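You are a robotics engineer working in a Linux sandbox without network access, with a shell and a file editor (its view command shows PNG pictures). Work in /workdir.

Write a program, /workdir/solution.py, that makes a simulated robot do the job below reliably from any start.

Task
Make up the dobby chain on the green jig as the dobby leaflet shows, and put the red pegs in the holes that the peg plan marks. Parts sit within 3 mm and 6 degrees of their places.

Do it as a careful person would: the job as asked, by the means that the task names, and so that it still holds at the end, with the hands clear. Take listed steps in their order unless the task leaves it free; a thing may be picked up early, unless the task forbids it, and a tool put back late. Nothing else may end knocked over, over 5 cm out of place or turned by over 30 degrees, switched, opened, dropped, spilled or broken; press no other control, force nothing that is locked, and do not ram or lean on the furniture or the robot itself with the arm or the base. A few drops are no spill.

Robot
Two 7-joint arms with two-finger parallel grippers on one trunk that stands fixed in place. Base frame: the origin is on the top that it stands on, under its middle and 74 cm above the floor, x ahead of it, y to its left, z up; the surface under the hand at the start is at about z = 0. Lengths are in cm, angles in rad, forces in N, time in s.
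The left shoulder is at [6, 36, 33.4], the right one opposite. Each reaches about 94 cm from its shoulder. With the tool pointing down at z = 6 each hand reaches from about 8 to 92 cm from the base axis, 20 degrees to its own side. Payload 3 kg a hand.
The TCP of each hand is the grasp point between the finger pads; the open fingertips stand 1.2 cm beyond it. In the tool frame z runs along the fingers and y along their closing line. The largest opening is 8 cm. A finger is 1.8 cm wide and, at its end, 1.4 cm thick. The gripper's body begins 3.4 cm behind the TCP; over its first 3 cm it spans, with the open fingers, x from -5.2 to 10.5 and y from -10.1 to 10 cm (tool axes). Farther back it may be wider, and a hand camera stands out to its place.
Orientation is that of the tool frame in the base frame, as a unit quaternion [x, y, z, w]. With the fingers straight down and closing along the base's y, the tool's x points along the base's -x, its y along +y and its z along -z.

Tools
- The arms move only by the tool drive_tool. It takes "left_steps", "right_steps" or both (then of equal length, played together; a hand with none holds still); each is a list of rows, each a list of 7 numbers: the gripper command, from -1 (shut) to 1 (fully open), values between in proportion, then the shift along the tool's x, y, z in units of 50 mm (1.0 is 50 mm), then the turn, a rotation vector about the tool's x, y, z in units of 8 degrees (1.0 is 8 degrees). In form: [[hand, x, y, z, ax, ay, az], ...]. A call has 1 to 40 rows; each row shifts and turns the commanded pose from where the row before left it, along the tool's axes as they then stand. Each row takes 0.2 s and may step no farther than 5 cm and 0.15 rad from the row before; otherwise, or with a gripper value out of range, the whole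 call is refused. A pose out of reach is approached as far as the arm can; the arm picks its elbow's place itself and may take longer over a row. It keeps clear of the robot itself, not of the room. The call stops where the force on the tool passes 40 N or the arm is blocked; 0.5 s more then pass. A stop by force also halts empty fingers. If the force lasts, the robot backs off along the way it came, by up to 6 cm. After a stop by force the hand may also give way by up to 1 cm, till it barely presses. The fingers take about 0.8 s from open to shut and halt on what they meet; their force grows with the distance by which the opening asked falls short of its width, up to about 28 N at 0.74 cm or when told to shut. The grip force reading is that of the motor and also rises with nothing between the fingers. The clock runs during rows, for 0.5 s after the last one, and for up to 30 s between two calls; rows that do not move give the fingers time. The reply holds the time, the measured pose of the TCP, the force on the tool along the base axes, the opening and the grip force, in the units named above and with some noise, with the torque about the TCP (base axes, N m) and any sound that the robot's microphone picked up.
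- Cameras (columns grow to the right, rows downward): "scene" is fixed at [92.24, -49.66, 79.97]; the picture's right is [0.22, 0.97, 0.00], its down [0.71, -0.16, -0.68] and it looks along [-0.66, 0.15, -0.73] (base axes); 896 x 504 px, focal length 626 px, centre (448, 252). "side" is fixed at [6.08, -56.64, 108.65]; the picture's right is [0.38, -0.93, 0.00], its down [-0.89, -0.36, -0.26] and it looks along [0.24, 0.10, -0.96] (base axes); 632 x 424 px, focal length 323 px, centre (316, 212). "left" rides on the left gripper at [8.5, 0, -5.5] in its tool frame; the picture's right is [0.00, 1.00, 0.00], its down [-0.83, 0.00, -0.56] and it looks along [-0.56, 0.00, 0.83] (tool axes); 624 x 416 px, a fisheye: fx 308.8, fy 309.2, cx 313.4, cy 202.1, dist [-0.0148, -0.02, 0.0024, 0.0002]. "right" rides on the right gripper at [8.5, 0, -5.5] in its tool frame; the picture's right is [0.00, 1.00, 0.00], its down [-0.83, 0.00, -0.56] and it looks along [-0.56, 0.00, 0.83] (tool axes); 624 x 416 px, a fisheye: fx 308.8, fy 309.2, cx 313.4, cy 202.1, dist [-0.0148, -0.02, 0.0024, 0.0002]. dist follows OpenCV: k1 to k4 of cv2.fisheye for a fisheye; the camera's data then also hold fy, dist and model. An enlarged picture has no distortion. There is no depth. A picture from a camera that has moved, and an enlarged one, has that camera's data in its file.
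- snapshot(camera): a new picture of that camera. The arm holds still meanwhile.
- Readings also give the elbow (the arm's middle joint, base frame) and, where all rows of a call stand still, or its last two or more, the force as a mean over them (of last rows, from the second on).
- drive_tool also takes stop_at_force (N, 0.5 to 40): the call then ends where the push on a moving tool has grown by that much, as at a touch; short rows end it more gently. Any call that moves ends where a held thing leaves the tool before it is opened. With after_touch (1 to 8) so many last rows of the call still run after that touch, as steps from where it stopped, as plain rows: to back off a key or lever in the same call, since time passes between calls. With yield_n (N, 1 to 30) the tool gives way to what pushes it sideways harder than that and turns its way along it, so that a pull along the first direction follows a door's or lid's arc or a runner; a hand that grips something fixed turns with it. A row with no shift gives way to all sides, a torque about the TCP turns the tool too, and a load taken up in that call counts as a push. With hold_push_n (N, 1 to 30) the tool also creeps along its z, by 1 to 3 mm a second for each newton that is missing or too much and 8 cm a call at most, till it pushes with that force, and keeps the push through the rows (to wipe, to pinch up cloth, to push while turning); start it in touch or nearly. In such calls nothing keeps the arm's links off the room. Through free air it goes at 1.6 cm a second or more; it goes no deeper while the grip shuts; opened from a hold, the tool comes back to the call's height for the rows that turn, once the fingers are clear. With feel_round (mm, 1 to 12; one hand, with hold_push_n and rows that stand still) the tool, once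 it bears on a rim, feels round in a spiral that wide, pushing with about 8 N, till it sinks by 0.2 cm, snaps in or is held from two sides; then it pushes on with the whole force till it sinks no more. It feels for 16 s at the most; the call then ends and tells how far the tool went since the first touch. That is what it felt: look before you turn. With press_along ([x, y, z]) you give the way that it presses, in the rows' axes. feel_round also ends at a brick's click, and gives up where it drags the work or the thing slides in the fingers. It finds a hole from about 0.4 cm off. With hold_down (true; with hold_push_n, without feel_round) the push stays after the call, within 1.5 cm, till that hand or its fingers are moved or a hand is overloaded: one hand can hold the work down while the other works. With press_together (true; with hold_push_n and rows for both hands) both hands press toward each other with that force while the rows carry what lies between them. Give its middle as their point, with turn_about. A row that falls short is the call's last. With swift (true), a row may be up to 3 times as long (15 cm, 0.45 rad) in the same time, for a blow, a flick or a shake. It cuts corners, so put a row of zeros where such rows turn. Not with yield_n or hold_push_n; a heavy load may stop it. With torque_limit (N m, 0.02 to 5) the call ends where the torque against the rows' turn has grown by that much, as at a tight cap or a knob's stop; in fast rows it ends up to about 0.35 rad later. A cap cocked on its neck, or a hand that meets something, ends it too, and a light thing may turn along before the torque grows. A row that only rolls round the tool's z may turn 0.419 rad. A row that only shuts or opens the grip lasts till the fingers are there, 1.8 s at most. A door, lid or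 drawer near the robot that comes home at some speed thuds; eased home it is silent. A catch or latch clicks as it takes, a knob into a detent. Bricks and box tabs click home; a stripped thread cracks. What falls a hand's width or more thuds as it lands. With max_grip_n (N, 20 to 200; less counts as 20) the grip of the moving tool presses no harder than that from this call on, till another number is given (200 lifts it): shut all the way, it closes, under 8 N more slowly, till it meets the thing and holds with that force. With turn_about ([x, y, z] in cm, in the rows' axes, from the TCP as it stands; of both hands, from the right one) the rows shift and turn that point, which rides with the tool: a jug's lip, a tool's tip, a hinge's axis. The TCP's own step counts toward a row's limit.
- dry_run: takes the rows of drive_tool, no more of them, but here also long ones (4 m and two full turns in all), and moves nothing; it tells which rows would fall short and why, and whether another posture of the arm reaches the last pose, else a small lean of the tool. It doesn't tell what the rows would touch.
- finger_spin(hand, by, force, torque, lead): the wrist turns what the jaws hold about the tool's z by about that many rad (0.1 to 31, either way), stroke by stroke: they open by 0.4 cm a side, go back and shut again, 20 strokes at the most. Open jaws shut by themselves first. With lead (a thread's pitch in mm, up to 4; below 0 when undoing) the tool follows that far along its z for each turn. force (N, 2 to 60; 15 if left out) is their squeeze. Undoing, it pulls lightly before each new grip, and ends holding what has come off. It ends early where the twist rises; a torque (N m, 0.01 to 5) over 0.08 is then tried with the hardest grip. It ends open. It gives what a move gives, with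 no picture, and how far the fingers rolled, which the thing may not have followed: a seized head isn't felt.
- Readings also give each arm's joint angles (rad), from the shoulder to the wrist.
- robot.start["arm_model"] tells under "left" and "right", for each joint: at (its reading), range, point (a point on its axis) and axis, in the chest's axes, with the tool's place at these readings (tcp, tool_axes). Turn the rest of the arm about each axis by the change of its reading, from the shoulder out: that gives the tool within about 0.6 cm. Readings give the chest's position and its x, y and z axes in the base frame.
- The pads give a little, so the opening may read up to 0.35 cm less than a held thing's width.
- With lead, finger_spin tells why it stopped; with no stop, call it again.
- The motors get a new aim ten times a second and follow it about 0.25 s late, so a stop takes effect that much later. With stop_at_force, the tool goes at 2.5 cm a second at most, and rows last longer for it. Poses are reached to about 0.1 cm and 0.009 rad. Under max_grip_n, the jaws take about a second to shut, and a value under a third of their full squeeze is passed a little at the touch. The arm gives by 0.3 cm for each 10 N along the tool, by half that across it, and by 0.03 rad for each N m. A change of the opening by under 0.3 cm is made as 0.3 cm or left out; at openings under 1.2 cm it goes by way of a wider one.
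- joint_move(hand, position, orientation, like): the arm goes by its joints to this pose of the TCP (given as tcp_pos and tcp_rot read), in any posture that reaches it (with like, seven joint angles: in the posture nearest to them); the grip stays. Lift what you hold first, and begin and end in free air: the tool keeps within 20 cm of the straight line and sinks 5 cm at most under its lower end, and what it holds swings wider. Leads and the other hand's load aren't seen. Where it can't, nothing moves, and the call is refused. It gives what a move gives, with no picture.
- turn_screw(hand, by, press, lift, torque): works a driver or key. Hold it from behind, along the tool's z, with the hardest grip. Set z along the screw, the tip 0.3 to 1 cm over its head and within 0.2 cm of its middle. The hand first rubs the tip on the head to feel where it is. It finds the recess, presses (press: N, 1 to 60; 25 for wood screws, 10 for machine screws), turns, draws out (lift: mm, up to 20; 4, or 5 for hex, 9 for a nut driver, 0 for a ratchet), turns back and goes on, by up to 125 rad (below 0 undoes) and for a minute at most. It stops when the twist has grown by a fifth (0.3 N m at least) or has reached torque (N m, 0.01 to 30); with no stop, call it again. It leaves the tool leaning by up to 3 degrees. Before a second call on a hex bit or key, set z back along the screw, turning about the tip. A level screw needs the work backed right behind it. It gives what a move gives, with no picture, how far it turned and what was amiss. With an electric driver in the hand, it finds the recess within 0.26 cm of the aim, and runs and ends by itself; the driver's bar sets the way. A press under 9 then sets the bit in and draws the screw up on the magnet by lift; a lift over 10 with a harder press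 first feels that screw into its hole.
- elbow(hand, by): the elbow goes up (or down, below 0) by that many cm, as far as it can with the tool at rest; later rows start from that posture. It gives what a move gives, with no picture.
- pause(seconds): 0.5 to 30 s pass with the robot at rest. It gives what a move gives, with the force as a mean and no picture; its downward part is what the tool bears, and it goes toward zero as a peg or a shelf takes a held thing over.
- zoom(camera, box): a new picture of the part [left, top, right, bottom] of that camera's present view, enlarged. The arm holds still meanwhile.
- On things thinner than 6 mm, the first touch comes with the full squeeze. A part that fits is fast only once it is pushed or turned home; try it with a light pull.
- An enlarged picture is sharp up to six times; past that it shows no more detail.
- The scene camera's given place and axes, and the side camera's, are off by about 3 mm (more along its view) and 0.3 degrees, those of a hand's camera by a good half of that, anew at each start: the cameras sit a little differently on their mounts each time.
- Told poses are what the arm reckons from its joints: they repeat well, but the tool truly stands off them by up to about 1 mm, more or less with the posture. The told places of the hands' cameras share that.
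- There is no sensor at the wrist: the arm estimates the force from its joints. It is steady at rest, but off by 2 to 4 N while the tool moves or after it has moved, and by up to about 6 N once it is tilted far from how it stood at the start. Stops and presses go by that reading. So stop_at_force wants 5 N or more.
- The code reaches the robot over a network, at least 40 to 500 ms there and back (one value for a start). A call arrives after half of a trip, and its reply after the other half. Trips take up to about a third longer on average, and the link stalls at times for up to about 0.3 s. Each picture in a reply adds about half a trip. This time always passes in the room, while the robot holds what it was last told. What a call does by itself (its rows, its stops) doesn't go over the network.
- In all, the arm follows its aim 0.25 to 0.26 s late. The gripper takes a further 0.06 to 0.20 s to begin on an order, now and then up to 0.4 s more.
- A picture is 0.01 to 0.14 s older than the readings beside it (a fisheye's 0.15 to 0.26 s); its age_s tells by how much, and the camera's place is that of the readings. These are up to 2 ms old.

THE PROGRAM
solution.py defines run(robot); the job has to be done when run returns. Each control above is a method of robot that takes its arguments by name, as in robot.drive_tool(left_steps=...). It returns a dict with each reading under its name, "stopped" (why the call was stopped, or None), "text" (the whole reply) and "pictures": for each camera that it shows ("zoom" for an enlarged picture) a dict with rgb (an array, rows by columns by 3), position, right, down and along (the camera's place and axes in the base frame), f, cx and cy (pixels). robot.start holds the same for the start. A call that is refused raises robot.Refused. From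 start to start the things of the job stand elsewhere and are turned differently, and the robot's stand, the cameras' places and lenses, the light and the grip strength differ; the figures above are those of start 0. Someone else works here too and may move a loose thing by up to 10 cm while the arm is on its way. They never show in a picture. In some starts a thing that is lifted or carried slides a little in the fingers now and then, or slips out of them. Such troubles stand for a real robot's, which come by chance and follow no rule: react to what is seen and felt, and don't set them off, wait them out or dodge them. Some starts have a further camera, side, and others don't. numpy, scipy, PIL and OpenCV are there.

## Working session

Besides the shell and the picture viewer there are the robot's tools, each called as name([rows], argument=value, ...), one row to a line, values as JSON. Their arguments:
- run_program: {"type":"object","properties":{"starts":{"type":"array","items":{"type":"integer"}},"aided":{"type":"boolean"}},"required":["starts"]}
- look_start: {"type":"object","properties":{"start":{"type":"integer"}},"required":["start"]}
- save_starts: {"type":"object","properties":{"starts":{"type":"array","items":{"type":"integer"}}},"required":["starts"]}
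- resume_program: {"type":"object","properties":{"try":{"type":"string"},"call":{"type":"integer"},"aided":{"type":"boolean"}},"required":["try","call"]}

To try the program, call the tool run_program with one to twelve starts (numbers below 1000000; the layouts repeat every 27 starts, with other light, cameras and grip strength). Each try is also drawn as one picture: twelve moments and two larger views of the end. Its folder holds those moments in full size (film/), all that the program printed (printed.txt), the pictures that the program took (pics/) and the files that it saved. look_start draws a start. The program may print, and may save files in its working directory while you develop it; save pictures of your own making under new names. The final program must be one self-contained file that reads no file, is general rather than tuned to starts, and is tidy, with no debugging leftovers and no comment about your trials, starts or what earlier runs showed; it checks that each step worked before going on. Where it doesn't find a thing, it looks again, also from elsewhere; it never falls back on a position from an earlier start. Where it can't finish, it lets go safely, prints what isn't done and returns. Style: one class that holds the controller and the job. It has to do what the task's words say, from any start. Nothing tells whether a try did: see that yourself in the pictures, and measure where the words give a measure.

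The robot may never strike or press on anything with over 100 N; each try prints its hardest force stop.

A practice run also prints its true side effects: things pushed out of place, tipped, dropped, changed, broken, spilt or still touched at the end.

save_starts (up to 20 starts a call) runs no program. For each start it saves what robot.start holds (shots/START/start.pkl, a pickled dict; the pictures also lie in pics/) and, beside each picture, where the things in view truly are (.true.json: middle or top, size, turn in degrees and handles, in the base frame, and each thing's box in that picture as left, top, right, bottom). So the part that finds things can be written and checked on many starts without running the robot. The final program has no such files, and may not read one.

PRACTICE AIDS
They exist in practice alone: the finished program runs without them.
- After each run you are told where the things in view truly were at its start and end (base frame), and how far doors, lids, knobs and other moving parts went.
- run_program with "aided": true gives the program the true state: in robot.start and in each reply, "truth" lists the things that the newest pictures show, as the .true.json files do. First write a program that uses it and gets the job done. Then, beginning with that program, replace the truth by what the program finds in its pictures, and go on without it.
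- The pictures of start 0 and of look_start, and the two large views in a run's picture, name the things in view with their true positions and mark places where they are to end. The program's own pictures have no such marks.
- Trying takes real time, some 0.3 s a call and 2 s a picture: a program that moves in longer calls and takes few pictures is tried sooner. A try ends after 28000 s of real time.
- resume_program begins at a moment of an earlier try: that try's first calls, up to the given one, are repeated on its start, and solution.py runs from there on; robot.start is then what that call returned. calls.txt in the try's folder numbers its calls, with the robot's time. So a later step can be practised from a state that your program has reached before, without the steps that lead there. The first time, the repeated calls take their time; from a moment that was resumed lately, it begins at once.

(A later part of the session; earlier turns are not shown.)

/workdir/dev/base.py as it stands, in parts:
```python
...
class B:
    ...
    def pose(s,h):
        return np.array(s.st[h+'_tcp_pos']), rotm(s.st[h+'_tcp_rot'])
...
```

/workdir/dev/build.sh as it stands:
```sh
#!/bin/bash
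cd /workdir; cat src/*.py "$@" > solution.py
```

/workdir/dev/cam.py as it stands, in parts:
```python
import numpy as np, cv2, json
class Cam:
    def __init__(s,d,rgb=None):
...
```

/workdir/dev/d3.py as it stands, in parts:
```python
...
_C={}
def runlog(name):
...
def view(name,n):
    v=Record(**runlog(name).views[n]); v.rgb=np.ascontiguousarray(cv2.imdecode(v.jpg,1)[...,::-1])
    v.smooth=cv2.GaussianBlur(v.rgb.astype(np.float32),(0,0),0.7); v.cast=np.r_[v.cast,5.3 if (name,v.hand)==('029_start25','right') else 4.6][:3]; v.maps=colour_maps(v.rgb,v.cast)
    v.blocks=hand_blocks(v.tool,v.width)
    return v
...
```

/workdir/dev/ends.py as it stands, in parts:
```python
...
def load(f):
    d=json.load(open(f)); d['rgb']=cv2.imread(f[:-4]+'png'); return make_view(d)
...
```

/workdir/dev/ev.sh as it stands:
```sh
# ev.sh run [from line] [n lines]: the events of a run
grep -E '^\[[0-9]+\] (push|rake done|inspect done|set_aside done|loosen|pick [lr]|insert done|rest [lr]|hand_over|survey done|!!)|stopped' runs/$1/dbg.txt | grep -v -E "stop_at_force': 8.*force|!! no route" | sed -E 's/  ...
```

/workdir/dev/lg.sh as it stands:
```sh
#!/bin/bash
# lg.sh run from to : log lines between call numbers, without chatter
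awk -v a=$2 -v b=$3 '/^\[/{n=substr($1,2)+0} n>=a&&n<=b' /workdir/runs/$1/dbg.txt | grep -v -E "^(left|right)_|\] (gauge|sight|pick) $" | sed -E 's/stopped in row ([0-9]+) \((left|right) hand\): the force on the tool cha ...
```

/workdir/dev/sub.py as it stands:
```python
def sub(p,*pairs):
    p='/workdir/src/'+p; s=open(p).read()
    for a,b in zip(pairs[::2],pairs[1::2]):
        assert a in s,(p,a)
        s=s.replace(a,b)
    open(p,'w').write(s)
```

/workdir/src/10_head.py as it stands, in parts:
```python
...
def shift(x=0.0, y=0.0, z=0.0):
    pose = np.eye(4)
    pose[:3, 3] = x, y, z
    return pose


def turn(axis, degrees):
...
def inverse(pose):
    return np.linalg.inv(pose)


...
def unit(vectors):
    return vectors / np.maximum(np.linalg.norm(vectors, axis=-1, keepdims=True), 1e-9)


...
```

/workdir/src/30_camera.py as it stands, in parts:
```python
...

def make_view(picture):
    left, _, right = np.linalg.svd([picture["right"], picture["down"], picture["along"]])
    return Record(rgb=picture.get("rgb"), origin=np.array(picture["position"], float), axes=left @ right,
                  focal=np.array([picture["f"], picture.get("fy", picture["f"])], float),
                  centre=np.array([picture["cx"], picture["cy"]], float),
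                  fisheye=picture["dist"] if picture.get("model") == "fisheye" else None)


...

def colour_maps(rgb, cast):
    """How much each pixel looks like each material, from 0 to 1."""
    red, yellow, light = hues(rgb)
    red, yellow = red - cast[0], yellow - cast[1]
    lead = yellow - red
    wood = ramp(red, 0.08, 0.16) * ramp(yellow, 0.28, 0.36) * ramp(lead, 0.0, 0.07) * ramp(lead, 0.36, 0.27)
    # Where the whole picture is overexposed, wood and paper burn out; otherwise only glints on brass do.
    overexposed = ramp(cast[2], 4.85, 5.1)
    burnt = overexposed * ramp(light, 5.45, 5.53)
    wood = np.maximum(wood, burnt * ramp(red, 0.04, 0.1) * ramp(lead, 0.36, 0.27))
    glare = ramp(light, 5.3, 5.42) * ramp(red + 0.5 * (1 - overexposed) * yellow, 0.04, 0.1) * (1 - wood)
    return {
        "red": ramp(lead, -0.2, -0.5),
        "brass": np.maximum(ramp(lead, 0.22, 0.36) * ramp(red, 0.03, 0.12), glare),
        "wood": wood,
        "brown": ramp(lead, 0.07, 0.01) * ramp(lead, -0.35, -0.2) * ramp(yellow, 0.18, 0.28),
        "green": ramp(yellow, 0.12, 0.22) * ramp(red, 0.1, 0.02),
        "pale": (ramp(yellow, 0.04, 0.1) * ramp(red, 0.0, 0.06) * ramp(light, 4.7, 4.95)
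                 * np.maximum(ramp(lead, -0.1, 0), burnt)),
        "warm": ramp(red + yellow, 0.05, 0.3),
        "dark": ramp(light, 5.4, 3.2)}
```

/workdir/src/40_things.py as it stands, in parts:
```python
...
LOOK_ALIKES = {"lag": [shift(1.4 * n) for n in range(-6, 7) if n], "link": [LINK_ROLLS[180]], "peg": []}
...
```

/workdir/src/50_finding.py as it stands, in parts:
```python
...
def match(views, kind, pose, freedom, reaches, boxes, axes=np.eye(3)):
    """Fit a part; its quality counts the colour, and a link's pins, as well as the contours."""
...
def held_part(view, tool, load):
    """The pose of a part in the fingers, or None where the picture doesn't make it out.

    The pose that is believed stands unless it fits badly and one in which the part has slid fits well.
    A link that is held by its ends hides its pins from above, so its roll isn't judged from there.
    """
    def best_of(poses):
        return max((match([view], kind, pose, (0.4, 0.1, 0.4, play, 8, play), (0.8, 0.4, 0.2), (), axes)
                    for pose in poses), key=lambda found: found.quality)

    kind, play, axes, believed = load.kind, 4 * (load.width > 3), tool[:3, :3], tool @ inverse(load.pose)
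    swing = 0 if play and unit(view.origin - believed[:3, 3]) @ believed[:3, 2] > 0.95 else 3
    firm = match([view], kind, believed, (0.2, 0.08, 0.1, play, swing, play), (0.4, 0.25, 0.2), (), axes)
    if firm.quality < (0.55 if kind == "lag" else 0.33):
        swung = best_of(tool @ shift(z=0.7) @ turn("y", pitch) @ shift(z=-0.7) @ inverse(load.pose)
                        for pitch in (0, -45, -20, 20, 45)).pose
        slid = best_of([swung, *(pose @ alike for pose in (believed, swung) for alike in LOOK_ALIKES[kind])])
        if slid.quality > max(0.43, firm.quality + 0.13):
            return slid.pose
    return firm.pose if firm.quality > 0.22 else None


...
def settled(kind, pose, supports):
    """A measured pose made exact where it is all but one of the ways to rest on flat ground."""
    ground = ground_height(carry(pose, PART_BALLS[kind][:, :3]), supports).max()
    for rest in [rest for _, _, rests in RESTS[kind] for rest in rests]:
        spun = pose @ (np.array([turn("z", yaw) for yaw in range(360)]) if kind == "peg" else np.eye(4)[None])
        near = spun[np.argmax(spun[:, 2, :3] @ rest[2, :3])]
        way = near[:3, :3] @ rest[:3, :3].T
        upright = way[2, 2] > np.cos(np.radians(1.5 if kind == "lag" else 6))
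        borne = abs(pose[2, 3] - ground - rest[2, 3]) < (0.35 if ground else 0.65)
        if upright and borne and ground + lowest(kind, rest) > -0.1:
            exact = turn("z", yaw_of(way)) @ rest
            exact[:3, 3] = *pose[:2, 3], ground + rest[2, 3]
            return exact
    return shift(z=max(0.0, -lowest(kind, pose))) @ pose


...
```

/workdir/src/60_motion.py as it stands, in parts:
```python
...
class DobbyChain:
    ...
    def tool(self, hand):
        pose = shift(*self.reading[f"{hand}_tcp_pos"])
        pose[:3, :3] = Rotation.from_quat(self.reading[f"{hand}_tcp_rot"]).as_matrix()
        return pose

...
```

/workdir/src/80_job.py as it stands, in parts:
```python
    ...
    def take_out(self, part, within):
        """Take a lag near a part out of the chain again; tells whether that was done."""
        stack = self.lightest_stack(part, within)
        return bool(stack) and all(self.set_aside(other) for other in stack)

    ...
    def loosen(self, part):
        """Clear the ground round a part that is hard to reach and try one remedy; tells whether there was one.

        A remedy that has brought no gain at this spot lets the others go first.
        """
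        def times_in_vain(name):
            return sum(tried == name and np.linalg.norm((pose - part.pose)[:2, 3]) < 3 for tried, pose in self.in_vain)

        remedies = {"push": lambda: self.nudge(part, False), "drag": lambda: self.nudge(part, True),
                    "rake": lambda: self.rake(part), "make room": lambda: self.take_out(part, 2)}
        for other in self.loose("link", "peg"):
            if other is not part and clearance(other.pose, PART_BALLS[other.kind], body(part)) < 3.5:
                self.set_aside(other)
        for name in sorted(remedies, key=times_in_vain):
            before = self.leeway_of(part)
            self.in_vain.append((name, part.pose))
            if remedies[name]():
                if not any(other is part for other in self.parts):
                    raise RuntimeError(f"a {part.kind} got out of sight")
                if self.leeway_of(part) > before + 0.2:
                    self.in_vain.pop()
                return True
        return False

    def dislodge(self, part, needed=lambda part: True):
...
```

View /workdir/dev/v.png

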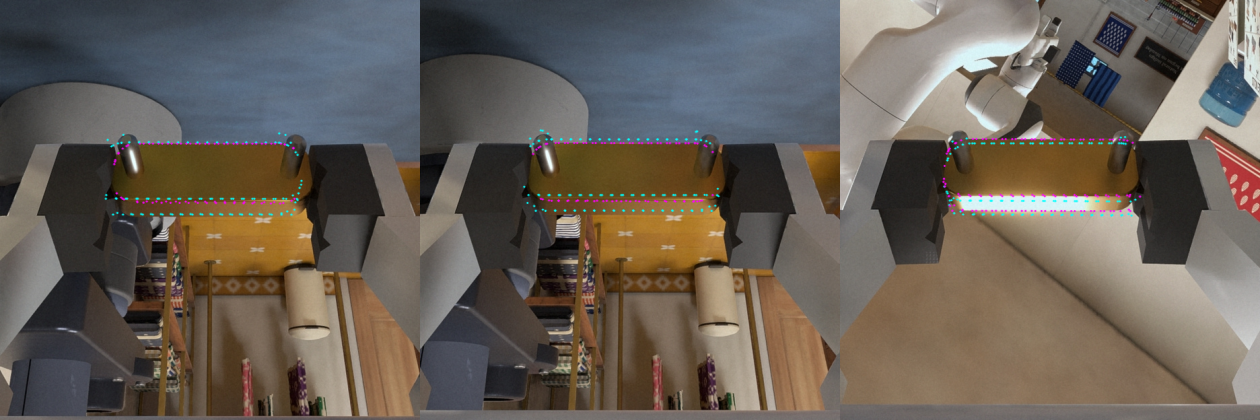

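```bash
cd /workdir && nproc && python3 - <<'E'
exec(open('dev/sub.py').read())
sub('50_finding.py', "(0.35 if ground else 0.65)", "(0.35 if ground else 0.9)")
sub('80_job.py', """        A remedy that has brought no gain at this spot lets the others go first.
""", """        A remedy that has brought no gain at this spot lets the others go first. Where none can be
        tried, the chain is taken apart from the near side.
""", """                    self.in_vain.pop()
                return True
        return False
""", """                    self.in_vain.pop()
                return True
        return any(self.take_out(part, within) for within in (6, 10, 14))
""")
E
cat > dev/r24.py <<'E'
# all logged gauges: firm and slid hypotheses against the truth
exec(open('/workdir/dev/d3.py').read())
import multiprocessing as mp, os
NAMES = {"lag": "dobby lag", "link": "brass link", "peg": "dobby peg"}
def one(name):
    out=[]
    try: L=runlog(name)
    except Exception: return out
    first={}
    for f in L.fits: first.setdefault(f.n,f)
    for n,d in L.views.items():
        f=first.get(n)
        if d.get('load') is None or f is None or f.name!=d['load'].kind or f.name=='lag' or not d['truth'] or f.freedom[1]!=0.08: continue
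        v=view(name,n); kind=f.name; believed=f.pose; tool=v.tool; load=Record(kind=kind,width=v.load.width,pose=inverse(believed)@tool)
        T=[t for t in v.truth if t['name']==NAMES[kind]]
        if not T: continue
        t=min(T,key=lambda t:np.linalg.norm(np.array(t['centre'])-believed[:3,3]))
        if np.linalg.norm(np.array(t['centre'])-believed[:3,3])>2.2: continue
        play,axes=4*(load.width>3),tool[:3,:3]
        def best_of(poses): return max((match([v],kind,p,(0.4,0.1,0.4,play,8,play),(0.8,0.4,0.2),(),axes) for p in poses),key=lambda f:f.quality)
        swing=0 if play and unit(v.origin-believed[:3,3])@believed[:3,2]>0.95 else 3
        firm=match([v],kind,believed,(0.2,0.08,0.1,play,swing,play),(0.4,0.25,0.2),(),axes); slid=None
        if firm.quality<0.33:
            swung=best_of(tool@shift(z=0.7)@turn("y",p)@shift(z=-0.7)@inverse(load.pose) for p in (0,-45,-20,20,45)).pose
            slid=best_of([swung,*(p@a for p in (believed,swung) for a in LOOK_ALIKES[kind])])
        e=lambda m:(round(m.quality,2),m.count,round(float(np.linalg.norm(m.pose[:3,3]-t['centre'])),2),round(abs(np.degrees(np.arccos(np.clip(m.pose[2,2],-1,1)))-(t.get('tilt') or 0))))
        out.append((name,n,kind,float(load.width),e(firm),slid and e(slid)))
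    _C.clear()
    return out
names=sorted(os.path.basename(os.path.dirname(p)) for p in glob.glob('/workdir/runs/0[34]*/views.pkl'))
with mp.Pool(os.cpu_count()) as P: R=sum(P.map(one,names,1),[])
pickle.dump(R,open('/workdir/dev/gauges.pkl','wb')); print(len(names),len(R))
E
time OMP_NUM_THREADS=1 python3 dev/r24.py
```

```text
2
52 2013
real	1m21.850s
user	2m32.868s
sys	0m4.359s
```

```bash
cd /workdir && python3 - <<'E'
import pickle
R=pickle.load(open('dev/gauges.pkl','rb'))
print('firm errors >0.4 with q>=.33:',[(r[0],r[1],r[2],r[4]) for r in R if r[5] is None and (r[4][2]>0.45 or r[4][3]>15)])
S=[r for r in R if r[5]]
print(len(S),'with alternatives')
for r in S:
    f,s=r[4],r[5]
    old=s[0]>max(0.43,f[0]+0.13)
    if old or f[2]>0.4 or f[3]>12 or f[0]<=0.22: print(r[0],r[1],r[2],round(r[3],1),'firm',tuple(map(float,f)),'slid',tuple(map(float,s)),'SWITCH' if old else '')
E
```

```text
firm errors >0.4 with q>=.33: [('035_start2027', 597, 'link', (np.float64(0.56), 79, 1.36, 33)), ('035_start2031', 584, 'link', (np.float64(0.6), 83, 0.57, 14)), ('035_start2034', 521, 'link', (np.float64(0.46), 120, 0.32, 31)), ('044_start2058', 354, 'link', (np.float64(0.39), 44, 0.5, 0)), ('044_start2058', 358, 'link', (np.float64(0.44), 43, 0.48, 3)), ('044_start2061', 606, 'peg', (np.float64(0.45), 20, 0.49, 18)), ('044_start2061', 610, 'peg', (np.float64(0.49), 20, 0.52, 17)), ('044_start2067', 845, 'link', (np.float64(0.58), 82, 0.88, 19)), ('044_start2067', 1022, 'link', (np.float64(0.62), 81, 0.81, 18))]
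122 with alternatives
033_start50 345 link 1.1 firm (0.13, 40.0, 0.38, 4.0) slid (0.31, 37.0, 0.95, 23.0) 
033_start89 384 link 1.1 firm (0.07, 39.0, 0.09, 1.0) slid (0.36, 42.0, 1.03, 25.0) 
034_start2010 522 link 1.1 firm (0.12, 41.0, 0.22, 1.0) slid (0.25, 42.0, 0.86, 16.0) 
034_start2010 526 link 1.1 firm (0.14, 34.0, 0.1, 1.0) slid (0.21, 36.0, 0.71, 20.0) 
034_start2010 530 link 1.1 firm (0.17, 36.0, 0.18, 1.0) slid (0.14, 39.0, 0.85, 23.0) 
034_start2016 984 peg 1.2 firm (0.17, 45.0, 0.06, 2.0) slid (0.22, 45.0, 0.88, 51.0) 
035_start2026 779 peg 1.2 firm (0.18, 41.0, 0.15, 2.0) slid (0.17, 42.0, 0.21, 1.0) 
035_start2027 385 link 1.1 firm (0.21, 49.0, 0.07, 0.0) slid (0.28, 38.0, 0.72, 18.0) 
035_start2027 588 link 4.0 firm (0.29, 140.0, 0.14, 1.0) slid (0.67, 78.0, 1.39, 91.0) SWITCH
035_start2027 592 link 4.0 firm (0.12, 147.0, 1.3, 6.0) slid (0.59, 83.0, 1.29, 39.0) SWITCH
035_start2028 631 link 1.1 firm (0.11, 51.0, 0.15, 2.0) slid (0.21, 33.0, 0.47, 5.0) 
035_start2028 944 peg 1.2 firm (0.18, 40.0, 0.16, 1.0) slid (0.18, 48.0, 0.22, 0.0) 
035_start2028 994 peg 1.2 firm (0.09, 47.0, 0.13, 1.0) slid (0.14, 58.0, 0.48, 16.0) 
035_start2029 455 link 1.1 firm (0.12, 49.0, 0.1, 0.0) slid (0.17, 64.0, 0.94, 38.0) 
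035_start2030 649 link 4.0 firm (0.32, 121.0, 0.17, 1.0) slid (0.52, 87.0, 0.61, 20.0) SWITCH
035_start2031 463 link 1.1 firm (0.15, 40.0, 0.26, 1.0) slid (0.23, 48.0, 0.91, 39.0) 
035_start2033 309 link 1.1 firm (0.07, 39.0, 0.26, 1.0) slid (0.43, 38.0, 0.93, 23.0) 
035_start2033 803 peg 1.2 firm (0.08, 39.0, 0.06, 1.0) slid (0.08, 37.0, 0.24, 0.0) 
035_start2034 533 link 1.1 firm (0.23, 73.0, 0.36, 31.0) slid (0.26, 77.0, 1.08, 33.0) 
035_start2034 539 link 1.1 firm (0.2, 68.0, 0.38, 31.0) slid (0.29, 83.0, 2.14, 145.0) 
035_start2034 543 link 1.1 firm (0.19, 76.0, 0.27, 30.0) slid (0.29, 79.0, 1.9, 141.0) 
035_start2036 770 peg 0.7 firm (0.1, 14.0, 0.04, 1.0) slid (0.1, 14.0, 0.05, 0.0) 
035_start2036 774 peg 0.7 firm (0.07, 16.0, 0.04, 0.0) slid (0.01, 14.0, 0.47, 18.0) 
035_start2039 507 link 1.1 firm (0.07, 53.0, 0.16, 1.0) slid (0.14, 63.0, 0.25, 20.0) 
035_start2039 586 link 4.0 firm (0.13, 142.0, 0.14, 1.0) slid (0.61, 78.0, 0.78, 110.0) SWITCH
036_start2028 551 link 1.1 firm (0.13, 46.0, 0.14, 1.0) slid (0.13, 45.0, 0.34, 0.0) 
036_start2028 803 peg 1.2 firm (0.16, 47.0, 0.14, 1.0) slid (0.16, 47.0, 0.29, 0.0) 
036_start2028 884 peg 1.2 firm (0.2, 39.0, 0.13, 1.0) slid (0.2, 39.0, 0.27, 0.0) 
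036_start2040 674 link 0.9 firm (0.19, 46.0, 0.1, 0.0) slid (0.38, 49.0, 1.29, 78.0) 
036_start2044 414 link 1.1 firm (0.08, 46.0, 0.21, 1.0) slid (0.13, 34.0, 0.4, 10.0) 
036_start2044 422 link 1.1 firm (0.3, 44.0, 0.11, 1.0) slid (0.45, 44.0, 0.61, 25.0) SWITCH
036_start2045 291 link 1.1 firm (0.06, 46.0, 0.13, 2.0) slid (0.21, 38.0, 0.67, 17.0) 
036_start2050 313 link 4.0 firm (0.31, 115.0, 1.41, 20.0) slid (0.39, 140.0, 0.16, 1.0) 
036_start2050 317 link 4.0 firm (0.25, 110.0, 1.17, 22.0) slid (0.34, 111.0, 0.37, 19.0) 
036_start2051 282 link 4.0 firm (0.33, 139.0, 0.13, 0.0) slid (0.47, 118.0, 0.63, 25.0) SWITCH
036_start2051 724 peg 1.2 firm (0.17, 36.0, 0.15, 2.0) slid (0.17, 35.0, 0.29, 1.0) 
036_start2052 183 peg 0.7 firm (0.14, 13.0, 0.2, 1.0) slid (0.03, 16.0, 0.65, 22.0) 
042_start134 380 link 1.1 firm (0.09, 44.0, 0.1, 0.0) slid (0.33, 44.0, 0.79, 22.0) 
042_start134 384 link 1.1 firm (0.1, 46.0, 0.1, 1.0) slid (0.29, 56.0, 0.95, 36.0) 
043_start134 479 link 1.1 firm (0.13, 43.0, 0.11, 0.0) slid (0.38, 39.0, 0.53, 15.0) 
043_start134 483 link 1.1 firm (0.1, 41.0, 0.16, 1.0) slid (0.28, 57.0, 0.78, 36.0) 
043_start134 754 peg 1.2 firm (0.19, 38.0, 0.15, 1.0) slid (0.2, 37.0, 0.25, 1.0) 
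043_start2054 513 link 1.1 firm (0.13, 51.0, 0.14, 1.0) slid (0.32, 45.0, 0.93, 26.0) 
043_start2055 434 link 1.1 firm (0.22, 43.0, 0.11, 1.0) slid (0.27, 43.0, 1.9, 130.0) 
043_start2055 715 peg 1.2 firm (0.21, 36.0, 0.04, 1.0) slid (0.21, 38.0, 0.09, 1.0) 
043_start2056 436 link 4.0 firm (0.23, 127.0, 0.11, 2.0) slid (0.55, 124.0, 1.22, 179.0) SWITCH
043_start2056 468 link 4.0 firm (0.21, 145.0, 0.11, 1.0) slid (0.46, 139.0, 1.37, 15.0) SWITCH
044_start2058 326 link 1.1 firm (0.11, 45.0, 0.17, 3.0) slid (0.28, 59.0, 0.77, 37.0) 
044_start2060 382 link 1.1 firm (0.07, 38.0, 0.09, 1.0) slid (0.38, 40.0, 0.68, 17.0) 
044_start2060 787 peg 1.2 firm (0.19, 37.0, 0.06, 1.0) slid (0.21, 36.0, 0.18, 0.0) 
044_start2061 516 link 1.1 firm (0.2, 70.0, 0.24, 1.0) slid (0.21, 73.0, 0.12, 1.0) 
044_start2061 602 peg 1.2 firm (0.33, 21.0, 0.05, 1.0) slid (0.48, 21.0, 0.38, 12.0) SWITCH
044_start2063 491 link 4.0 firm (0.2, 128.0, 0.04, 1.0) slid (0.42, 97.0, 1.7, 7.0) 
044_start2063 888 peg 0.7 firm (0.17, 13.0, 0.23, 1.0) slid (0.0, 14.0, 0.97, 18.0) 
044_start2064 689 link 1.1 firm (0.17, 34.0, 0.16, 5.0) slid (0.23, 43.0, 1.18, 17.0) 
044_start2065 430 link 1.1 firm (0.2, 56.0, 0.05, 0.0) slid (0.2, 57.0, 0.06, 0.0) 
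044_start2065 435 link 1.1 firm (0.21, 59.0, 0.06, 0.0) slid (0.2, 60.0, 0.13, 1.0) 
044_start2067 842 link 4.0 firm (0.31, 124.0, 0.1, 0.0) slid (0.51, 81.0, 0.74, 18.0) SWITCH
044_start2067 1015 link 4.0 firm (0.33, 123.0, 0.2, 1.0) slid (0.52, 77.0, 0.73, 19.0) SWITCH
044_start2067 1019 link 4.0 firm (0.3, 120.0, 0.1, 1.0) slid (0.45, 121.0, 1.27, 84.0) SWITCH
```

```bash
cd /workdir && sed -e "s/f.name=='lag' or/f.name!='lag' or/; s/firm.quality<0.33/firm.quality<0.55/; s/>2.2: continue/>6: continue/; s/gauges.pkl/gauges_lag.pkl/" dev/r24.py > dev/r25.py && time OMP_NUM_THREADS=1 python3 dev/r25.py && python3 - <<'E'
import pickle
R=pickle.load(open('/workdir/dev/gauges_lag.pkl','rb'))
print('firm errors:',[(r[0],r[1],tuple(map(float,r[4]))) for r in R if r[5] is None and (r[4][2]>0.45 or r[4][3]>5)])
S=[r for r in R if r[5]]
print(len(S),'with alternatives')
for r in S:
    f,s=r[4],r[5]
    old=s[0]>max(0.43,f[0]+0.13)
    if old or f[2]>0.4 or f[3]>5 or f[0]<=0.22: print(r[0],r[1],r[2],round(r[3],1),'firm',tuple(map(float,f)),'slid',tuple(map(float,s)),'SWITCH' if old else '')
E
```

```text
52 620
firm errors: [('033_start40', 267, (0.64, 117.0, 0.09, 6.0)), ('033_start40', 271, (0.61, 118.0, 0.1, 6.0)), ('033_start40', 275, (0.68, 116.0, 0.15, 6.0)), ('035_start2028', 445, (0.56, 44.0, 0.14, 82.0)), ('035_start2028', 458, (0.56, 88.0, 0.13, 82.0)), ('035_start2028', 466, (0.55, 87.0, 0.13, 180.0)), ('036_start2028', 375, (0.57, 75.0, 0.17, 68.0))]
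37 with alternatives
035_start2026 194 lag 2.6 firm (0.21, 115.0, 0.3, 17.0) slid (0.31, 105.0, 0.18, 1.0) 
035_start2026 200 lag 2.6 firm (0.18, 110.0, 0.16, 17.0) slid (0.32, 103.0, 0.73, 2.0) 
035_start2027 177 lag 2.6 firm (0.31, 97.0, 0.52, 5.0) slid (0.59, 114.0, 0.16, 0.0) SWITCH
035_start2028 330 lag 1.8 firm (0.3, 28.0, 0.07, 3.0) slid (0.52, 20.0, 1.35, 3.0) SWITCH
035_start2028 333 lag 1.8 firm (0.41, 19.0, 1.45, 2.0) slid (0.5, 18.0, 4.0, 2.0) 
035_start2028 462 lag 2.6 firm (0.49, 87.0, 0.22, 180.0) slid (0.49, 87.0, 0.22, 180.0) 
035_start2031 316 lag 2.6 firm (0.03, 124.0, 0.37, 17.0) slid (0.57, 48.0, 0.92, 0.0) SWITCH
036_start2028 362 lag 1.8 firm (0.47, 16.0, 0.03, 68.0) slid (0.59, 20.0, 8.38, 68.0) 
036_start2028 381 lag 2.6 firm (0.41, 64.0, 0.17, 172.0) slid (0.49, 64.0, 0.15, 172.0) 
036_start2028 385 lag 2.6 firm (0.54, 63.0, 0.16, 180.0) slid (0.55, 63.0, 0.16, 180.0) 
036_start2044 186 lag 2.6 firm (0.47, 105.0, 0.31, 0.0) slid (0.68, 109.0, 0.18, 0.0) SWITCH
043_start2053 171 lag 2.6 firm (0.21, 114.0, 0.32, 16.0) slid (0.33, 104.0, 0.24, 0.0) 
043_start2053 177 lag 2.6 firm (0.18, 110.0, 0.21, 16.0) slid (0.34, 106.0, 0.28, 0.0) 
043_start2054 239 lag 2.6 firm (0.37, 108.0, 0.15, 2.0) slid (0.53, 101.0, 0.1, 0.0) SWITCH
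real	0m28.007s
user	0m53.006s
sys	0m1.310s
```

```bash
cd /workdir && python3 - <<'E'
exec(open('dev/sub.py').read())
sub('50_finding.py', """        if slid.quality > max(0.43, firm.quality + 0.13):
            return slid.pose
""", """        lead = 0.13 if kind == "lag" else 0.33 + slid.quality * max(1 - slid.count / max(firm.count, 1), 0)
        if slid.quality > max(0.43, firm.quality + lead):
            return slid.pose
""", """    The pose that is believed stands unless it fits badly and one in which the part has slid fits well.
""", """    The pose that is believed stands unless it fits badly and one in which the part has slid fits well;
    a small part shows few contours, so it takes a wide lead that isn't won by showing fewer still.
""")
E
awk 'length>120' src/*.py; grep -n "stopped on its way" runs/044_*/dbg.txt | head; for s in 2060 2061 2062 2063 2064; do echo == $s; grep -B14 -m1 "hand was stopped on its way" runs/044_start$s/dbg.txt | grep -E "pick|fit|drive|hand_over|insert|sight" | sed -E 's/ +/ /g' | cut -c1-200 | tail -6; done; cat dev/mkres.py
```

```text
runs/044_start135/dbg.txt:1100:[878] !! pick the right hand was stopped on its way
runs/044_start2060/dbg.txt:173:[204] !! pick the left hand was stopped on its way
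runs/044_start2061/dbg.txt:183:[194] !! pick the left hand was stopped on its way
runs/044_start2062/dbg.txt:165:[190] !! pick the left hand was stopped on its way
runs/044_start2063/dbg.txt:172:[211] !! pick the right hand was stopped on its way
runs/044_start2064/dbg.txt:170:[212] !! pick the left hand was stopped on its way
runs/044_start2064/dbg.txt:171:[212] !! set_aside the left hand was stopped on its way
runs/044_start2064/dbg.txt:172:[212] !! loosen the left hand was stopped on its way
runs/044_start2066/dbg.txt:441:[406] !! insert the right arm was stopped on its way
== 2060
[197] pick left w2.6 pitch15 gap1.00 tool [35.79 24.99 2.39] z[-0.26 -0. -0.97] yaw-179.1
[201] fit lag q0.65 n194 moved [0.09 0.02 0. ] [ 0. 0. -0.05] | err [ 0.01 -0.08 0. ] tyaw 1.0 ttilt 0
[202] drive left 1 [35.82 25.01 11.72] w 3.89 F [ 1. 1. -0.4] t 349.8 
[203] drive left 3 [35.95 25.01 6.15] w 3.89 F [-0.4 1. 0.6] t 351.1 
[204] drive left 10 {'stop_at_force': 8} [35.89 25. 3.21] w 3.89 F [ 0.3 1.6 -0.5] t 353.8 stopped in row 10 (left hand): the force on the tool changed by as much as was asked; the commanded pose now 
[204] !! pick the left hand was stopped on its way
== 2061
[188] pick left w2.6 pitch0 gap0.33 tool [33.41 -2.92 2.43] z[-0.02 -0. -1. ] yaw180.0
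[191] fit lag q0.74 n175 moved [0.12 0.02 0. ] [0. 0. 0.05] | err [ 0.05 -0.1 0. ] tyaw 0.0 ttilt 0
[192] drive left 1 [33.39 -2.93 11.71] w 3.28 F [0.2 0.7 0.3] t 338.0 
[193] drive left 3 [33.53 -2.92 6.19] w 3.28 F [-0.2 -0.6 3. ] t 339.4 
[194] drive left 10 {'stop_at_force': 8} [33.6 -2.96 3.06] w 3.28 F [-0.1 -0.5 1.9] t 342.3 stopped in row 10 (left hand): the force on the tool changed by as much as was asked; the commanded pose now
[194] !! pick the left hand was stopped on its way
== 2062
[184] pick left w2.6 pitch30 gap0.67 tool [30.88 38.3 2.49] z[-0.5 0.01 -0.87] yaw178.8
[187] fit lag q0.76 n195 moved [0.05 0.08 0. ] [0. 0. 0.08] | err [-0.02 -0.01 0. ] tyaw -1.0 ttilt 0
[188] drive left 1 [30.93 38.31 11.78] w 3.58 F [1.1 0.2 2.2] t 299.2 
[189] drive left 3 [30.83 38.38 6.28] w 3.58 F [0.4 0.3 3.4] t 300.4 
[190] drive left 10 {'stop_at_force': 8} [31. 38.38 3.31] w 3.58 F [1.5 0.9 3.5] t 302.9 stopped in row 10 (left hand): the force on the tool changed by as much as was asked; the commanded pose now li
[190] !! pick the left hand was stopped on its way
== 2063
[205] pick right w2.6 pitch15 gap1.00 tool [34.21 -6.23 2.39] z[-0.26 -0.01 -0.97] yaw-177.7
[208] fit lag q0.78 n194 moved [ 0.03 -0.08 0. ] [0. 0. 0.01] | err [-0.04 -0.01 0. ] tyaw -177.0 ttilt 0
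[209] drive right 1 [34.18 -6.25 11.68] w 3.9 F [ 1.8 -2.6 -1.2] t 379.3 
[210] drive right 3 [34.24 -6.28 6.24] w 3.9 F [ 1.5 -1.5 0.8] t 380.7 
[211] drive right 10 {'stop_at_force': 8} [34.3 -6.23 3.22] w 3.9 F [ 1.7 -1.4 0.8] t 383.5 stopped in row 10 (right hand): the force on the tool changed by as much as was asked; the commanded pose no
[211] !! pick the right hand was stopped on its way
== 2064
[206] pick left w4.0 pitch44 gap1.00 tool [ 10.69 -23.6 2.95] z[-0.52 -0.55 -0.65] yaw-133.7
[209] fit link q0.48 n97 moved [0. 0.03 0. ] [0. 0. 0.03] | err [-0.06 0.07 0. ] tyaw -139.0 ttilt 0
[210] drive left 1 [ 13.9 -19.96 11.62] w 5.29 F [1.9 0.2 0.8] t 349.5 
[211] drive left 3 [ 10.66 -23.55 6.78] w 5.29 F [ 0.7 -0.1 0.1] t 350.8 
[212] drive left 10 {'stop_at_force': 8} [ 10.71 -23.59 4.5 ] w 5.29 F [ 1.6 -0.2 1.5] t 352.8 
[212] !! pick the left hand was stopped on its way
# mkres.py run n [extra.py]: solution.py that goes on from a logged state (practice only)
exec(open('/workdir/dev/d3.py').read())
name,n=sys.argv[1],int(sys.argv[2])
d=[s for s in runlog(name).states if s['n']<=n][-1]
keep={k:d[k] for k in ('jig','tall','low','parts','places','cast','camera_error')}
import base64
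open('/workdir/dev/res.py','w').write(f'''

_init = DobbyChain.__init__
def init(self, robot):
    import base64
    _init(self, robot)
    vars(self).update(pickle.loads(base64.b64decode({base64.b64encode(pickle.dumps(keep))!r})))
    self.opening = {{h: self.width(h) for h in HANDS}}
DobbyChain.__init__ = init
''')
os.system('cd /workdir; dev/build.sh dev/dbg.py dev/res.py '+' '.join(sys.argv[3:]))
```

```bash
cd /workdir && for s in 2060 2061 2062 2063; do echo == $s; grep -A14 "survey done" runs/044_start$s/dbg.txt | grep -E "survey done|^ +lag" | sed -E 's/ +/ /g; s/z\[[^]]*\]//' | head -10 | tr '\n' ' ' | cut -c1-420; echo; done; dev/lg.sh 044_start2064 206 216 220 | head -24
```

```text
== 2060
[168] survey done 70.9s   lag [36.82 45.73 0.9 ]  yaw4.6   lag [35.71 24.99 0.9 ]  yaw0.9   lag [36.07 36.82 0.9 ]  yaw-1.2   lag [35.26 32.02 0.9 ]  yaw0.9  [253] survey done 31.2s   lag [36.07 36.82 0.9 ]  yaw-1.2   lag [26.89 7.01 2.7 ]  yaw90.0 SEATED  lag [35.26 32.02 0.9 ]  yaw0.9   lag [26.17 27.55 0.9 ]  yaw1.3  

== 2061
[132] survey done 65.7s   lag [ 22.7 -16.4 0.9]  yaw20.1   lag [31.57 5.31 0.9 ]  yaw1.7   lag [33.43 -2.92 0.9 ]  yaw-0.0   lag [37.58 -7.24 0.9 ]  yaw-0.0  [249] survey done 35.2s   lag [ 35.58 -33.01 2.7 ]  yaw90.0 SEATED  lag [ 26.78 -33.02 2.7 ]  yaw90.0 SEATED  lag [37.58 -7.24 0.9 ]  yaw-0.0   lag [33.43 -2.88 0.9 ]  yaw-0.0  

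== 2062
[157] survey done 70.0s   lag [30.73 38.3 0.9 ]  yaw-1.2   lag [36.42 43.16 0.9 ]  yaw0.4   lag [37.79 26.27 0.9 ]  yaw4.2   lag [33.43 31.49 0.9 ]  yaw0.0  [237] survey done 29.4s   lag [37.79 26.27 0.9 ]  yaw4.2   lag [36.42 43.16 0.9 ]  yaw0.4   lag [26.86 6.91 2.7 ]  yaw90.0 SEATED  lag [40.57 39.09 0.9 ]  yaw-1.0  

== 2063
[177] survey done 70.7s   lag [34.13 -6.23 0.9 ]  yaw2.3   lag [ 36.76 -12.48 0.9 ]  yaw177.4   lag [ 35.74 -23.61 0.9 ]  yaw5.1   lag [ 34.05 -17.97 0.9 ]  yaw1.7  [265] survey done 36.7s   lag [ 40.05 -43.08 2.7 ]  yaw89.7 SEATED  lag [ 35.74 -23.61 0.9 ]  yaw5.1   lag [ 34.05 -17.97 0.9 ]  yaw1.7   lag [43.61 -7.58 0.9 ]  yaw2.5  

[206] inspect done 1.3s [18.57 7.48 0.6 ] z[-1. -0.04 0. ] yaw-177.5 sure 
[206] survey done 80.0s 
 lag [32.26 20.78 0.9 ] z[0. 0. 1.] yaw177.0 
 lag [35.06 39.38 0.9 ] z[0. 0. 1.] yaw177.2 
 lag [33.89 32.09 0.9 ] z[0. 0. 1.] yaw4.9 
 lag [33.38 26.48 0.9 ] z[0. 0. 1.] yaw2.2 
 link [ 32.52 -41.97 1.1 ] z[0. 0. 1.] yaw73.5 
 link [ 4.94 -22.91 1.1 ] z[0. 0. 1.] yaw16.9 
 link [ 10.44 -23.86 1.1 ] z[0. 0. 1.] yaw131.4 
 link [ 8.2 -11.11 1.1 ] z[0. 0. 1.] yaw72.9 
 link [ 49.92 -33.88 1.1 ] z[0. 0. 1.] yaw97.3 
 link [ 16.78 -29.23 1.1 ] z[0. 0. 1.] yaw0.5 
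 peg [ 26.58 -45.66 1.8 ] z[0. 0. 1.] yaw0.0 
 peg [ 36.78 -10.85 0.6 ] z[ 1. -0.01 0. ] yaw-0.6 
 peg [ 26.73 -12.5 0.6 ] z[-0.04 -1. 0. ] yaw-92.1 
 peg [ 44.95 -13.53 1.8 ] z[0. 0. 1.] yaw0.0 
 peg [33.03 16.22 2.1 ] z[0. 0. 1.] yaw0.0 
 peg [ 48.57 -23.64 1.8 ] z[0. 0. 1.] yaw0.0 
 peg [ 18.2 -12.89 1.8 ] z[0. 0. 1.] yaw0.0 
 peg [44.99 -1.48 1.8 ] z[0. 0. 1.] yaw0.0 
 peg [44.3 -5.06 1.8 ] z[0. 0. 1.] yaw0.0 
 peg [18.57 7.48 0.6 ] z[-1. -0.04 0. ] yaw-177.5 
[206] set_aside link [ 4.94 -22.91 1.1 ] z[0. 0. 1.] yaw16.9
[206] set_aside done 0.3s False
```

```bash
cd /workdir && python3 dev/mkres.py 044_start135 939 && sed -n 937,941p runs/044_start135/calls.txt | cut -c1-150
```

```text
937 1654.6 s joint_move
938 1655.9 s pause
939 1656.2 s snapshot
940 1658.6 s joint_move
941 1659.9 s pause
```

resume_program(try="044_start135", call=939, aided=true)

```text
start 135: the program ran to its end; ended at 1769 s after 52 calls; force stops 0; side effects: none; picture: runs/045_start135/film.png
truly, at the start (base frame, cm): dobby lag middle [30.5, -15.0, 0.9], turned 3.0 degrees; dobby lag middle [29.1, -8.2, 0.9], turned 3.0 degrees; dobby lag middle [37.7, -3.0, 0.9], turned 0.0 degrees; dobby lag middle [19.4, 4.1, 0.9], turned 10.0 degrees; brass link middle [19.9, -67.0, 1.1], turned -160.0 degrees; brass link middle [20.1, -42.8, 1.1], turned -33.0 degrees; brass link middle [46.6, -66.7, 1.1], turned 80.0 degrees; brass link middle [17.7, -51.8, 1.1], turned 53.0 degrees; brass link middle [14.9, -64.7, 1.1], turned -19.0 degrees; brass link middle [28.3, -77.2, 1.1], turned 118.0 degrees; dobby peg middle [26.5, -48.4, 1.8], turned -122.0 degrees; dobby peg middle [18.4, -32.4, 0.6], turned 94.0 degrees; dobby peg middle [43.8, -45.4, 1.8], turned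 15.0 degrees; dobby peg middle [48.0, -42.0, 1.8], turned 132.0 degrees; dobby peg middle [48.1, -76.0, 1.8], turned -118.0 degrees; dobby peg middle [26.9, -82.0, 1.8], turned 27.0 degrees
truly, at the end (base frame, cm): dobby lag middle [26.9, -33.0, 2.7], turned -90.0 degrees; dobby lag middle [35.7, -33.0, 2.7], turned -90.0 degrees; dobby lag middle [31.3, -33.0, 2.7], turned -90.0 degrees; dobby lag middle [40.1, -33.0, 2.7], turned 90.0 degrees; brass link middle [29.1, -23.3, 3.4], turned -91.0 degrees; brass link middle [33.5, -23.4, 3.4], turned 90.0 degrees; brass link middle [33.5, -42.6, 3.4], turned 90.0 degrees; brass link middle [37.9, -42.6, 3.4], turned 92.0 degrees; brass link middle [37.9, -23.4, 3.4], turned 91.0 degrees; brass link middle [29.1, -42.6, 3.4], turned -91.0 degrees; dobby peg middle [35.7, -40.0, 4.0], turned -47.0 degrees; dobby peg middle [18.4, -32.4, 0.6], turned 94.0 degrees; dobby peg middle [40.0, -34.3, 4.0], turned 30.0 degrees; dobby peg middle [31.2, -31.5, 4.0], turned 76.0 degrees; dobby peg middle [35.6, -34.4, 4.0], turned -13.0 degrees; dobby peg middle [27.0, -26.0, 4.0], turned 131.0 degrees
enexpr>
    return bool(stack) and all(self.set_aside(other) for other in stack)
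                               ~~~~~~~~~~~~~~^^^^^^^
  File "solution.py", line 2320, in outer
    r = inner(self, *a, **k)
  File "solution.py", line 2108, in set_aside
    self.move(part, stance, self.rest)
    ~~~~~~~~~^^^^^^^^^^^^^^^^^^^^^^^^^
  File "solution.py", line 2099, in move
    self.pick(part, stance)
    ~~~~~~~~~^^^^^^^^^^^^^^
  File "solution.py", line 2320, in outer
    r = inner(self, *a, **k)
  File "solution.py", line 1917, in pick
    view = self.picture(hand, *(() if kind == "lag" else (part.pose[:3, 3], 5)))
  File "solution.py", line 1475, in picture
    view = self.raw_picture(hand, point, radius)
  File "solution.py", line 1457, in raw_picture
    lens, camera = make_view(self.lens[hand]), self.tool(hand) @ CAMERA_MOUNT
                             ~~~~~~~~~^^^^^^
KeyError: 'left'

calls 52 time 1768.9 cpu 48 stops [] feel_round:0 refused:0 no route:0 ] hand_over:0 ] push done:0 ] survey done:1
```

```bash
cd /workdir && sed -i 's|^    self.opening = {{h: self.width(h) for h in HANDS}}|    self.opening = {{h: self.width(h) for h in HANDS}}\n    for h in HANDS: self.raw_picture(h)|' dev/mkres.py && python3 dev/mkres.py 044_start135 939 && tail -5 solution.py | cut -c1-100; sed -n 1,75p src/60_motion.py
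```

```text
    _init(self, robot)
    vars(self).update(pickle.loads(base64.b64decode(b'gASV+jAAAAAAAAB9lCiMA2ppZ5SMFm51bXB5Ll9jb3JlLm
    self.opening = {h: self.width(h) for h in HANDS}
    for h in HANDS: self.raw_picture(h)
DobbyChain.__init__ = init
# ---------------------------------------------------------------- controller and job

class DobbyChain:
    """Drives the two arms and does the job. A step that fails raises RuntimeError."""

    def __init__(self, robot):
        self.robot = robot
        self.reading = robot.start
        self.random = np.random.default_rng(0)
        self.opening = dict.fromkeys(HANDS, 8.0)
        self.load = dict.fromkeys(HANDS)
        self.camera_error = {hand: np.zeros(3) for hand in HANDS}
        self.cast, self.lens = {}, {}
        self.way_out = {hand: [] for hand in HANDS}
        self.active = "right"
        self.jig = None
        self.tall, self.low = [card_zone(-200, 200), block((-12, 75), (-200, 200), (0, 15))], []
        self.parts, self.places = [], []
        self.setbacks, self.let_downs, self.in_vain = [], [], []
        self.known = {}

    # ------------------------------------------------------------ readings and plain moves

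    def call(self, control, **arguments):
        self.reading = {**self.reading, **getattr(self.robot, control)(**arguments)}
        return self.reading

    def tool(self, hand):
        pose = shift(*self.reading[f"{hand}_tcp_pos"])
        pose[:3, :3] = Rotation.from_quat(self.reading[f"{hand}_tcp_rot"]).as_matrix()
        return pose

    def posture(self, hand):
        return np.array(self.reading[f"{hand}_joint angles"])

    def width(self, hand):
        return self.reading[f"{hand}_width"]

    def rows(self, hand, goal, step):
        """Rows of drive_tool for a straight line from where the tool is."""
        start = self.tool(hand)
        way, spin = difference(start, goal)
        count = int(max(np.linalg.norm(way) / step, np.linalg.norm(spin) / min(0.13, step / 8))) + 1
        poses = between(start, goal, count + 1)
        steps = inverse(poses[:-1]) @ poses[1:]
        turns = Rotation.from_matrix(steps[:, :3, :3]).as_rotvec(degrees=True)
        return np.c_[np.full(count, self.opening[hand] / 4 - 1), steps[:, :3, 3] / 5, turns / 8].tolist()

    def line(self, hand, goal, step=2.5, **guard):
        """Go straight to a pose; tells whether the hand got there."""
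        rows = self.rows(hand, goal, step)
        for first in range(0, len(rows), 40):
            if self.call("drive_tool", **{f"{hand}_steps": rows[first:first + 40]}, **guard)["stopped"]:
                break
        way, spin = difference(self.tool(hand), goal)
        return np.linalg.norm(way) < 0.45 and np.linalg.norm(spin) < 0.05

    def set_fingers(self, hand, opening):
        self.opening[hand] = opening
        self.call("drive_tool", **{f"{hand}_steps": [[opening / 4 - 1, 0, 0, 0, 0, 0, 0]]})

    def open_wide(self, hand):
        if self.opening[hand] < 8:
            self.set_fingers(hand, 8.0)

    # ------------------------------------------------------------ moves through the room

    def room(self, hand, postures, balls, other=None, close=False, opening=8.0):
        """Clearance to spare in each posture; below zero there is too little.

        balls stand for the hand with its load and other for the other arm, parked if left out.
        Close to the work less room will do, and the hand is checked apart.
        """
        frames = link_frames(hand, postures)
        arm = arm_points(frames)
```

resume_program(try="044_start135", call=939, aided=true)

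```text
start 135: the program ran to its end; ended at 3445 s after 985 calls; force stops 0; side effects: none; picture: runs/046_start135/film.png
truly, at the start (base frame, cm): dobby lag middle [30.5, -15.0, 0.9], turned 3.0 degrees; dobby lag middle [29.1, -8.2, 0.9], turned 3.0 degrees; dobby lag middle [37.7, -3.0, 0.9], turned 0.0 degrees; dobby lag middle [19.4, 4.1, 0.9], turned 10.0 degrees; brass link middle [19.9, -67.0, 1.1], turned -160.0 degrees; brass link middle [20.1, -42.8, 1.1], turned -33.0 degrees; brass link middle [46.6, -66.7, 1.1], turned 80.0 degrees; brass link middle [17.7, -51.8, 1.1], turned 53.0 degrees; brass link middle [14.9, -64.7, 1.1], turned -19.0 degrees; brass link middle [28.3, -77.2, 1.1], turned 118.0 degrees; dobby peg middle [26.5, -48.4, 1.8], turned -122.0 degrees; dobby peg middle [18.4, -32.4, 0.6], turned 94.0 degrees; dobby peg middle [43.8, -45.4, 1.8], turned 15.0 degrees; dobby peg middle [48.0, -42.0, 1.8], turned 132.0 degrees; dobby peg middle [48.1, -76.0, 1.8], turned -118.0 degrees; dobby peg middle [26.9, -82.0, 1.8], turned 27.0 degrees
truly, at the end (base frame, cm): dobby lag middle [26.9, -33.0, 2.7], turned -90.0 degrees; dobby lag middle [35.7, -33.0, 2.7], turned -90.0 degrees; dobby lag middle [31.3, -33.0, 2.7], turned -90.0 degrees; dobby lag middle [40.1, -33.0, 2.7], turned 90.0 degrees; brass link middle [29.1, -23.4, 3.4], turned -90.0 degrees; brass link middle [33.5, -42.6, 3.4], turned -90.0 degrees; brass link middle [29.1, -42.6, 3.4], turned 91.0 degrees; brass link middle [37.9, -42.6, 3.4], turned 91.0 degrees; brass link middle [37.8, -23.3, 3.4], turned 91.0 degrees; brass link middle [33.5, -23.3, 3.4], turned 90.0 degrees; dobby peg middle [35.8, -40.0, 4.0], turned -47.0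 degrees; dobby peg middle [26.9, -28.8, 4.0], turned 94.0 degrees; dobby peg middle [40.0, -34.3, 4.0], turned 30.0 degrees; dobby peg middle [27.0, -26.0, 4.0], turned 75.0 degrees; dobby peg middle [35.7, -34.3, 4.0], turned -13.0 degrees; dobby peg middle [31.3, -31.6, 4.0], turned 56.0 degrees
The chain is made up and pegged.
calls 985 time 3445.2 cpu 240 stops [] feel_round:4 refused:21 no route:0 ] hand_over:0 ] push done:4 ] survey done:2
```

```bash
cd /workdir && diff -r dev/src_044pre src | grep -c '^[<>]'; awk 'length>120' src/*.py; bash dev/ev.sh 046_start135 1 200 130 | grep -E "push|loosen|rake|!! [a-z_]+ (a|the|no)" | head -24
cat > dev/r26.py <<'E'
# area that the glare change newly counts as brass, in whole survey pictures
exec(open('/workdir/dev/d3.py').read())
import os
old={}; exec("import numpy as np, cv2\n"+open('/workdir/dev/src_044pre/30_camera.py').read().replace("def make_view","def _mv"),old)
worst=[]
for p in sorted(glob.glob('/workdir/runs/0[34]*/views.pkl')):
    name=os.path.basename(os.path.dirname(p)); L=runlog(name)
    ns=[n for n,d in L.views.items() if d['fisheye'] is not None and n<90][::2]
    for n in ns:
        v=view(name,n); d=(v.maps['brass']-old['colour_maps'](v.rgb,v.cast)['brass'])>0.4
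        worst.append((int(d.sum()),name,n,round(float(v.cast[2]),2)))
    _C.clear()
worst.sort(reverse=True); print(len(worst),worst[:6],np.percentile([w[0] for w in worst],[50,90,99]))
T=[]
for _,name,n,_ in worst[:4]:
    v=view(name,n); im=v.rgb.copy(); im[(v.maps['brass']-old['colour_maps'](v.rgb,v.cast)['brass'])>0.4]=(255,0,255); T.append(im[...,::-1])
cv2.imwrite('/workdir/dev/v.png',np.vstack([np.hstack(T[:2]),np.hstack(T[2:])]))
E
python3 dev/r26.py
```

```text
42
[49] loosen peg [18.37 -32.47 0.6] z[-1. -0.07 0.] yaw-176.1
[49] rake done False
[202] loosen done True
[202] loosen peg [18.37 -32.47 0.6] z[-1. -0.07 0.] yaw-176.1
[202] push left draw [2. -3.46 0.] cost -0.7 tool [19.22 -25.78 1.74] z[-0.5 -0. -0.87] yaw180.0
[225] push done [18.39 -33.84 0.6] z[-0.84 0.54 0.] yaw147.4
[225] loosen done True
[225] loosen peg [18.39 -33.84 0.6] z[-0.84 0.54 0.] yaw147.4
[225] rake done False
[374] loosen done True
[374] loosen peg [18.39 -33.84 0.6] z[-0.84 0.54 0.] yaw147.4
[390] push right draw [2.25 -3.9 0.] cost -1.4 tool [24.06 -26.37 6.5] z[0.1 0.06 -0.99] yaw30.1
[449] push done [18.39 -33.84 0.6] z[-0.84 0.54 0.] yaw147.4
[449] rake done True
[449] loosen done True
[449] loosen peg [18.39 -33.84 0.6] z[-0.84 0.54 0.] yaw147.4
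[463] push left draw [2.25 -3.9 0.] cost -1.4 tool [26.48 -25. 7.64] z[0.11 0.05 -0.99] yaw-150.1
[509] push done [18.42 -36.82 0.6] z[-0.9 0.44 0.] yaw153.9
[509] rake done True
[509] loosen done True
[509] loosen peg [18.42 -36.82 0.6] z[-0.9 0.44 0.] yaw153.9
[509] push right draw [2. 3.46 0.] cost -2.2 tool [19.01 -43.91 1.63] z[-0.24 0. -0.97] yaw-0.0
[542] push done [18.59 -34.65 0.6] z[-1. -0.1 0.] yaw-174.4
[542] loosen done True
445 [(18056, '044_start2067', 73, 4.62), (14068, '043_start2053', 73, 4.61), (13750, '043_start2055', 13, 4.63), (11923, '033_start93', 78, 4.5), (11463, '036_start2050', 79, 4.59), (10891, '043_start2055', 73, 4.63)] [    1.    1573.2  11211.32]
```

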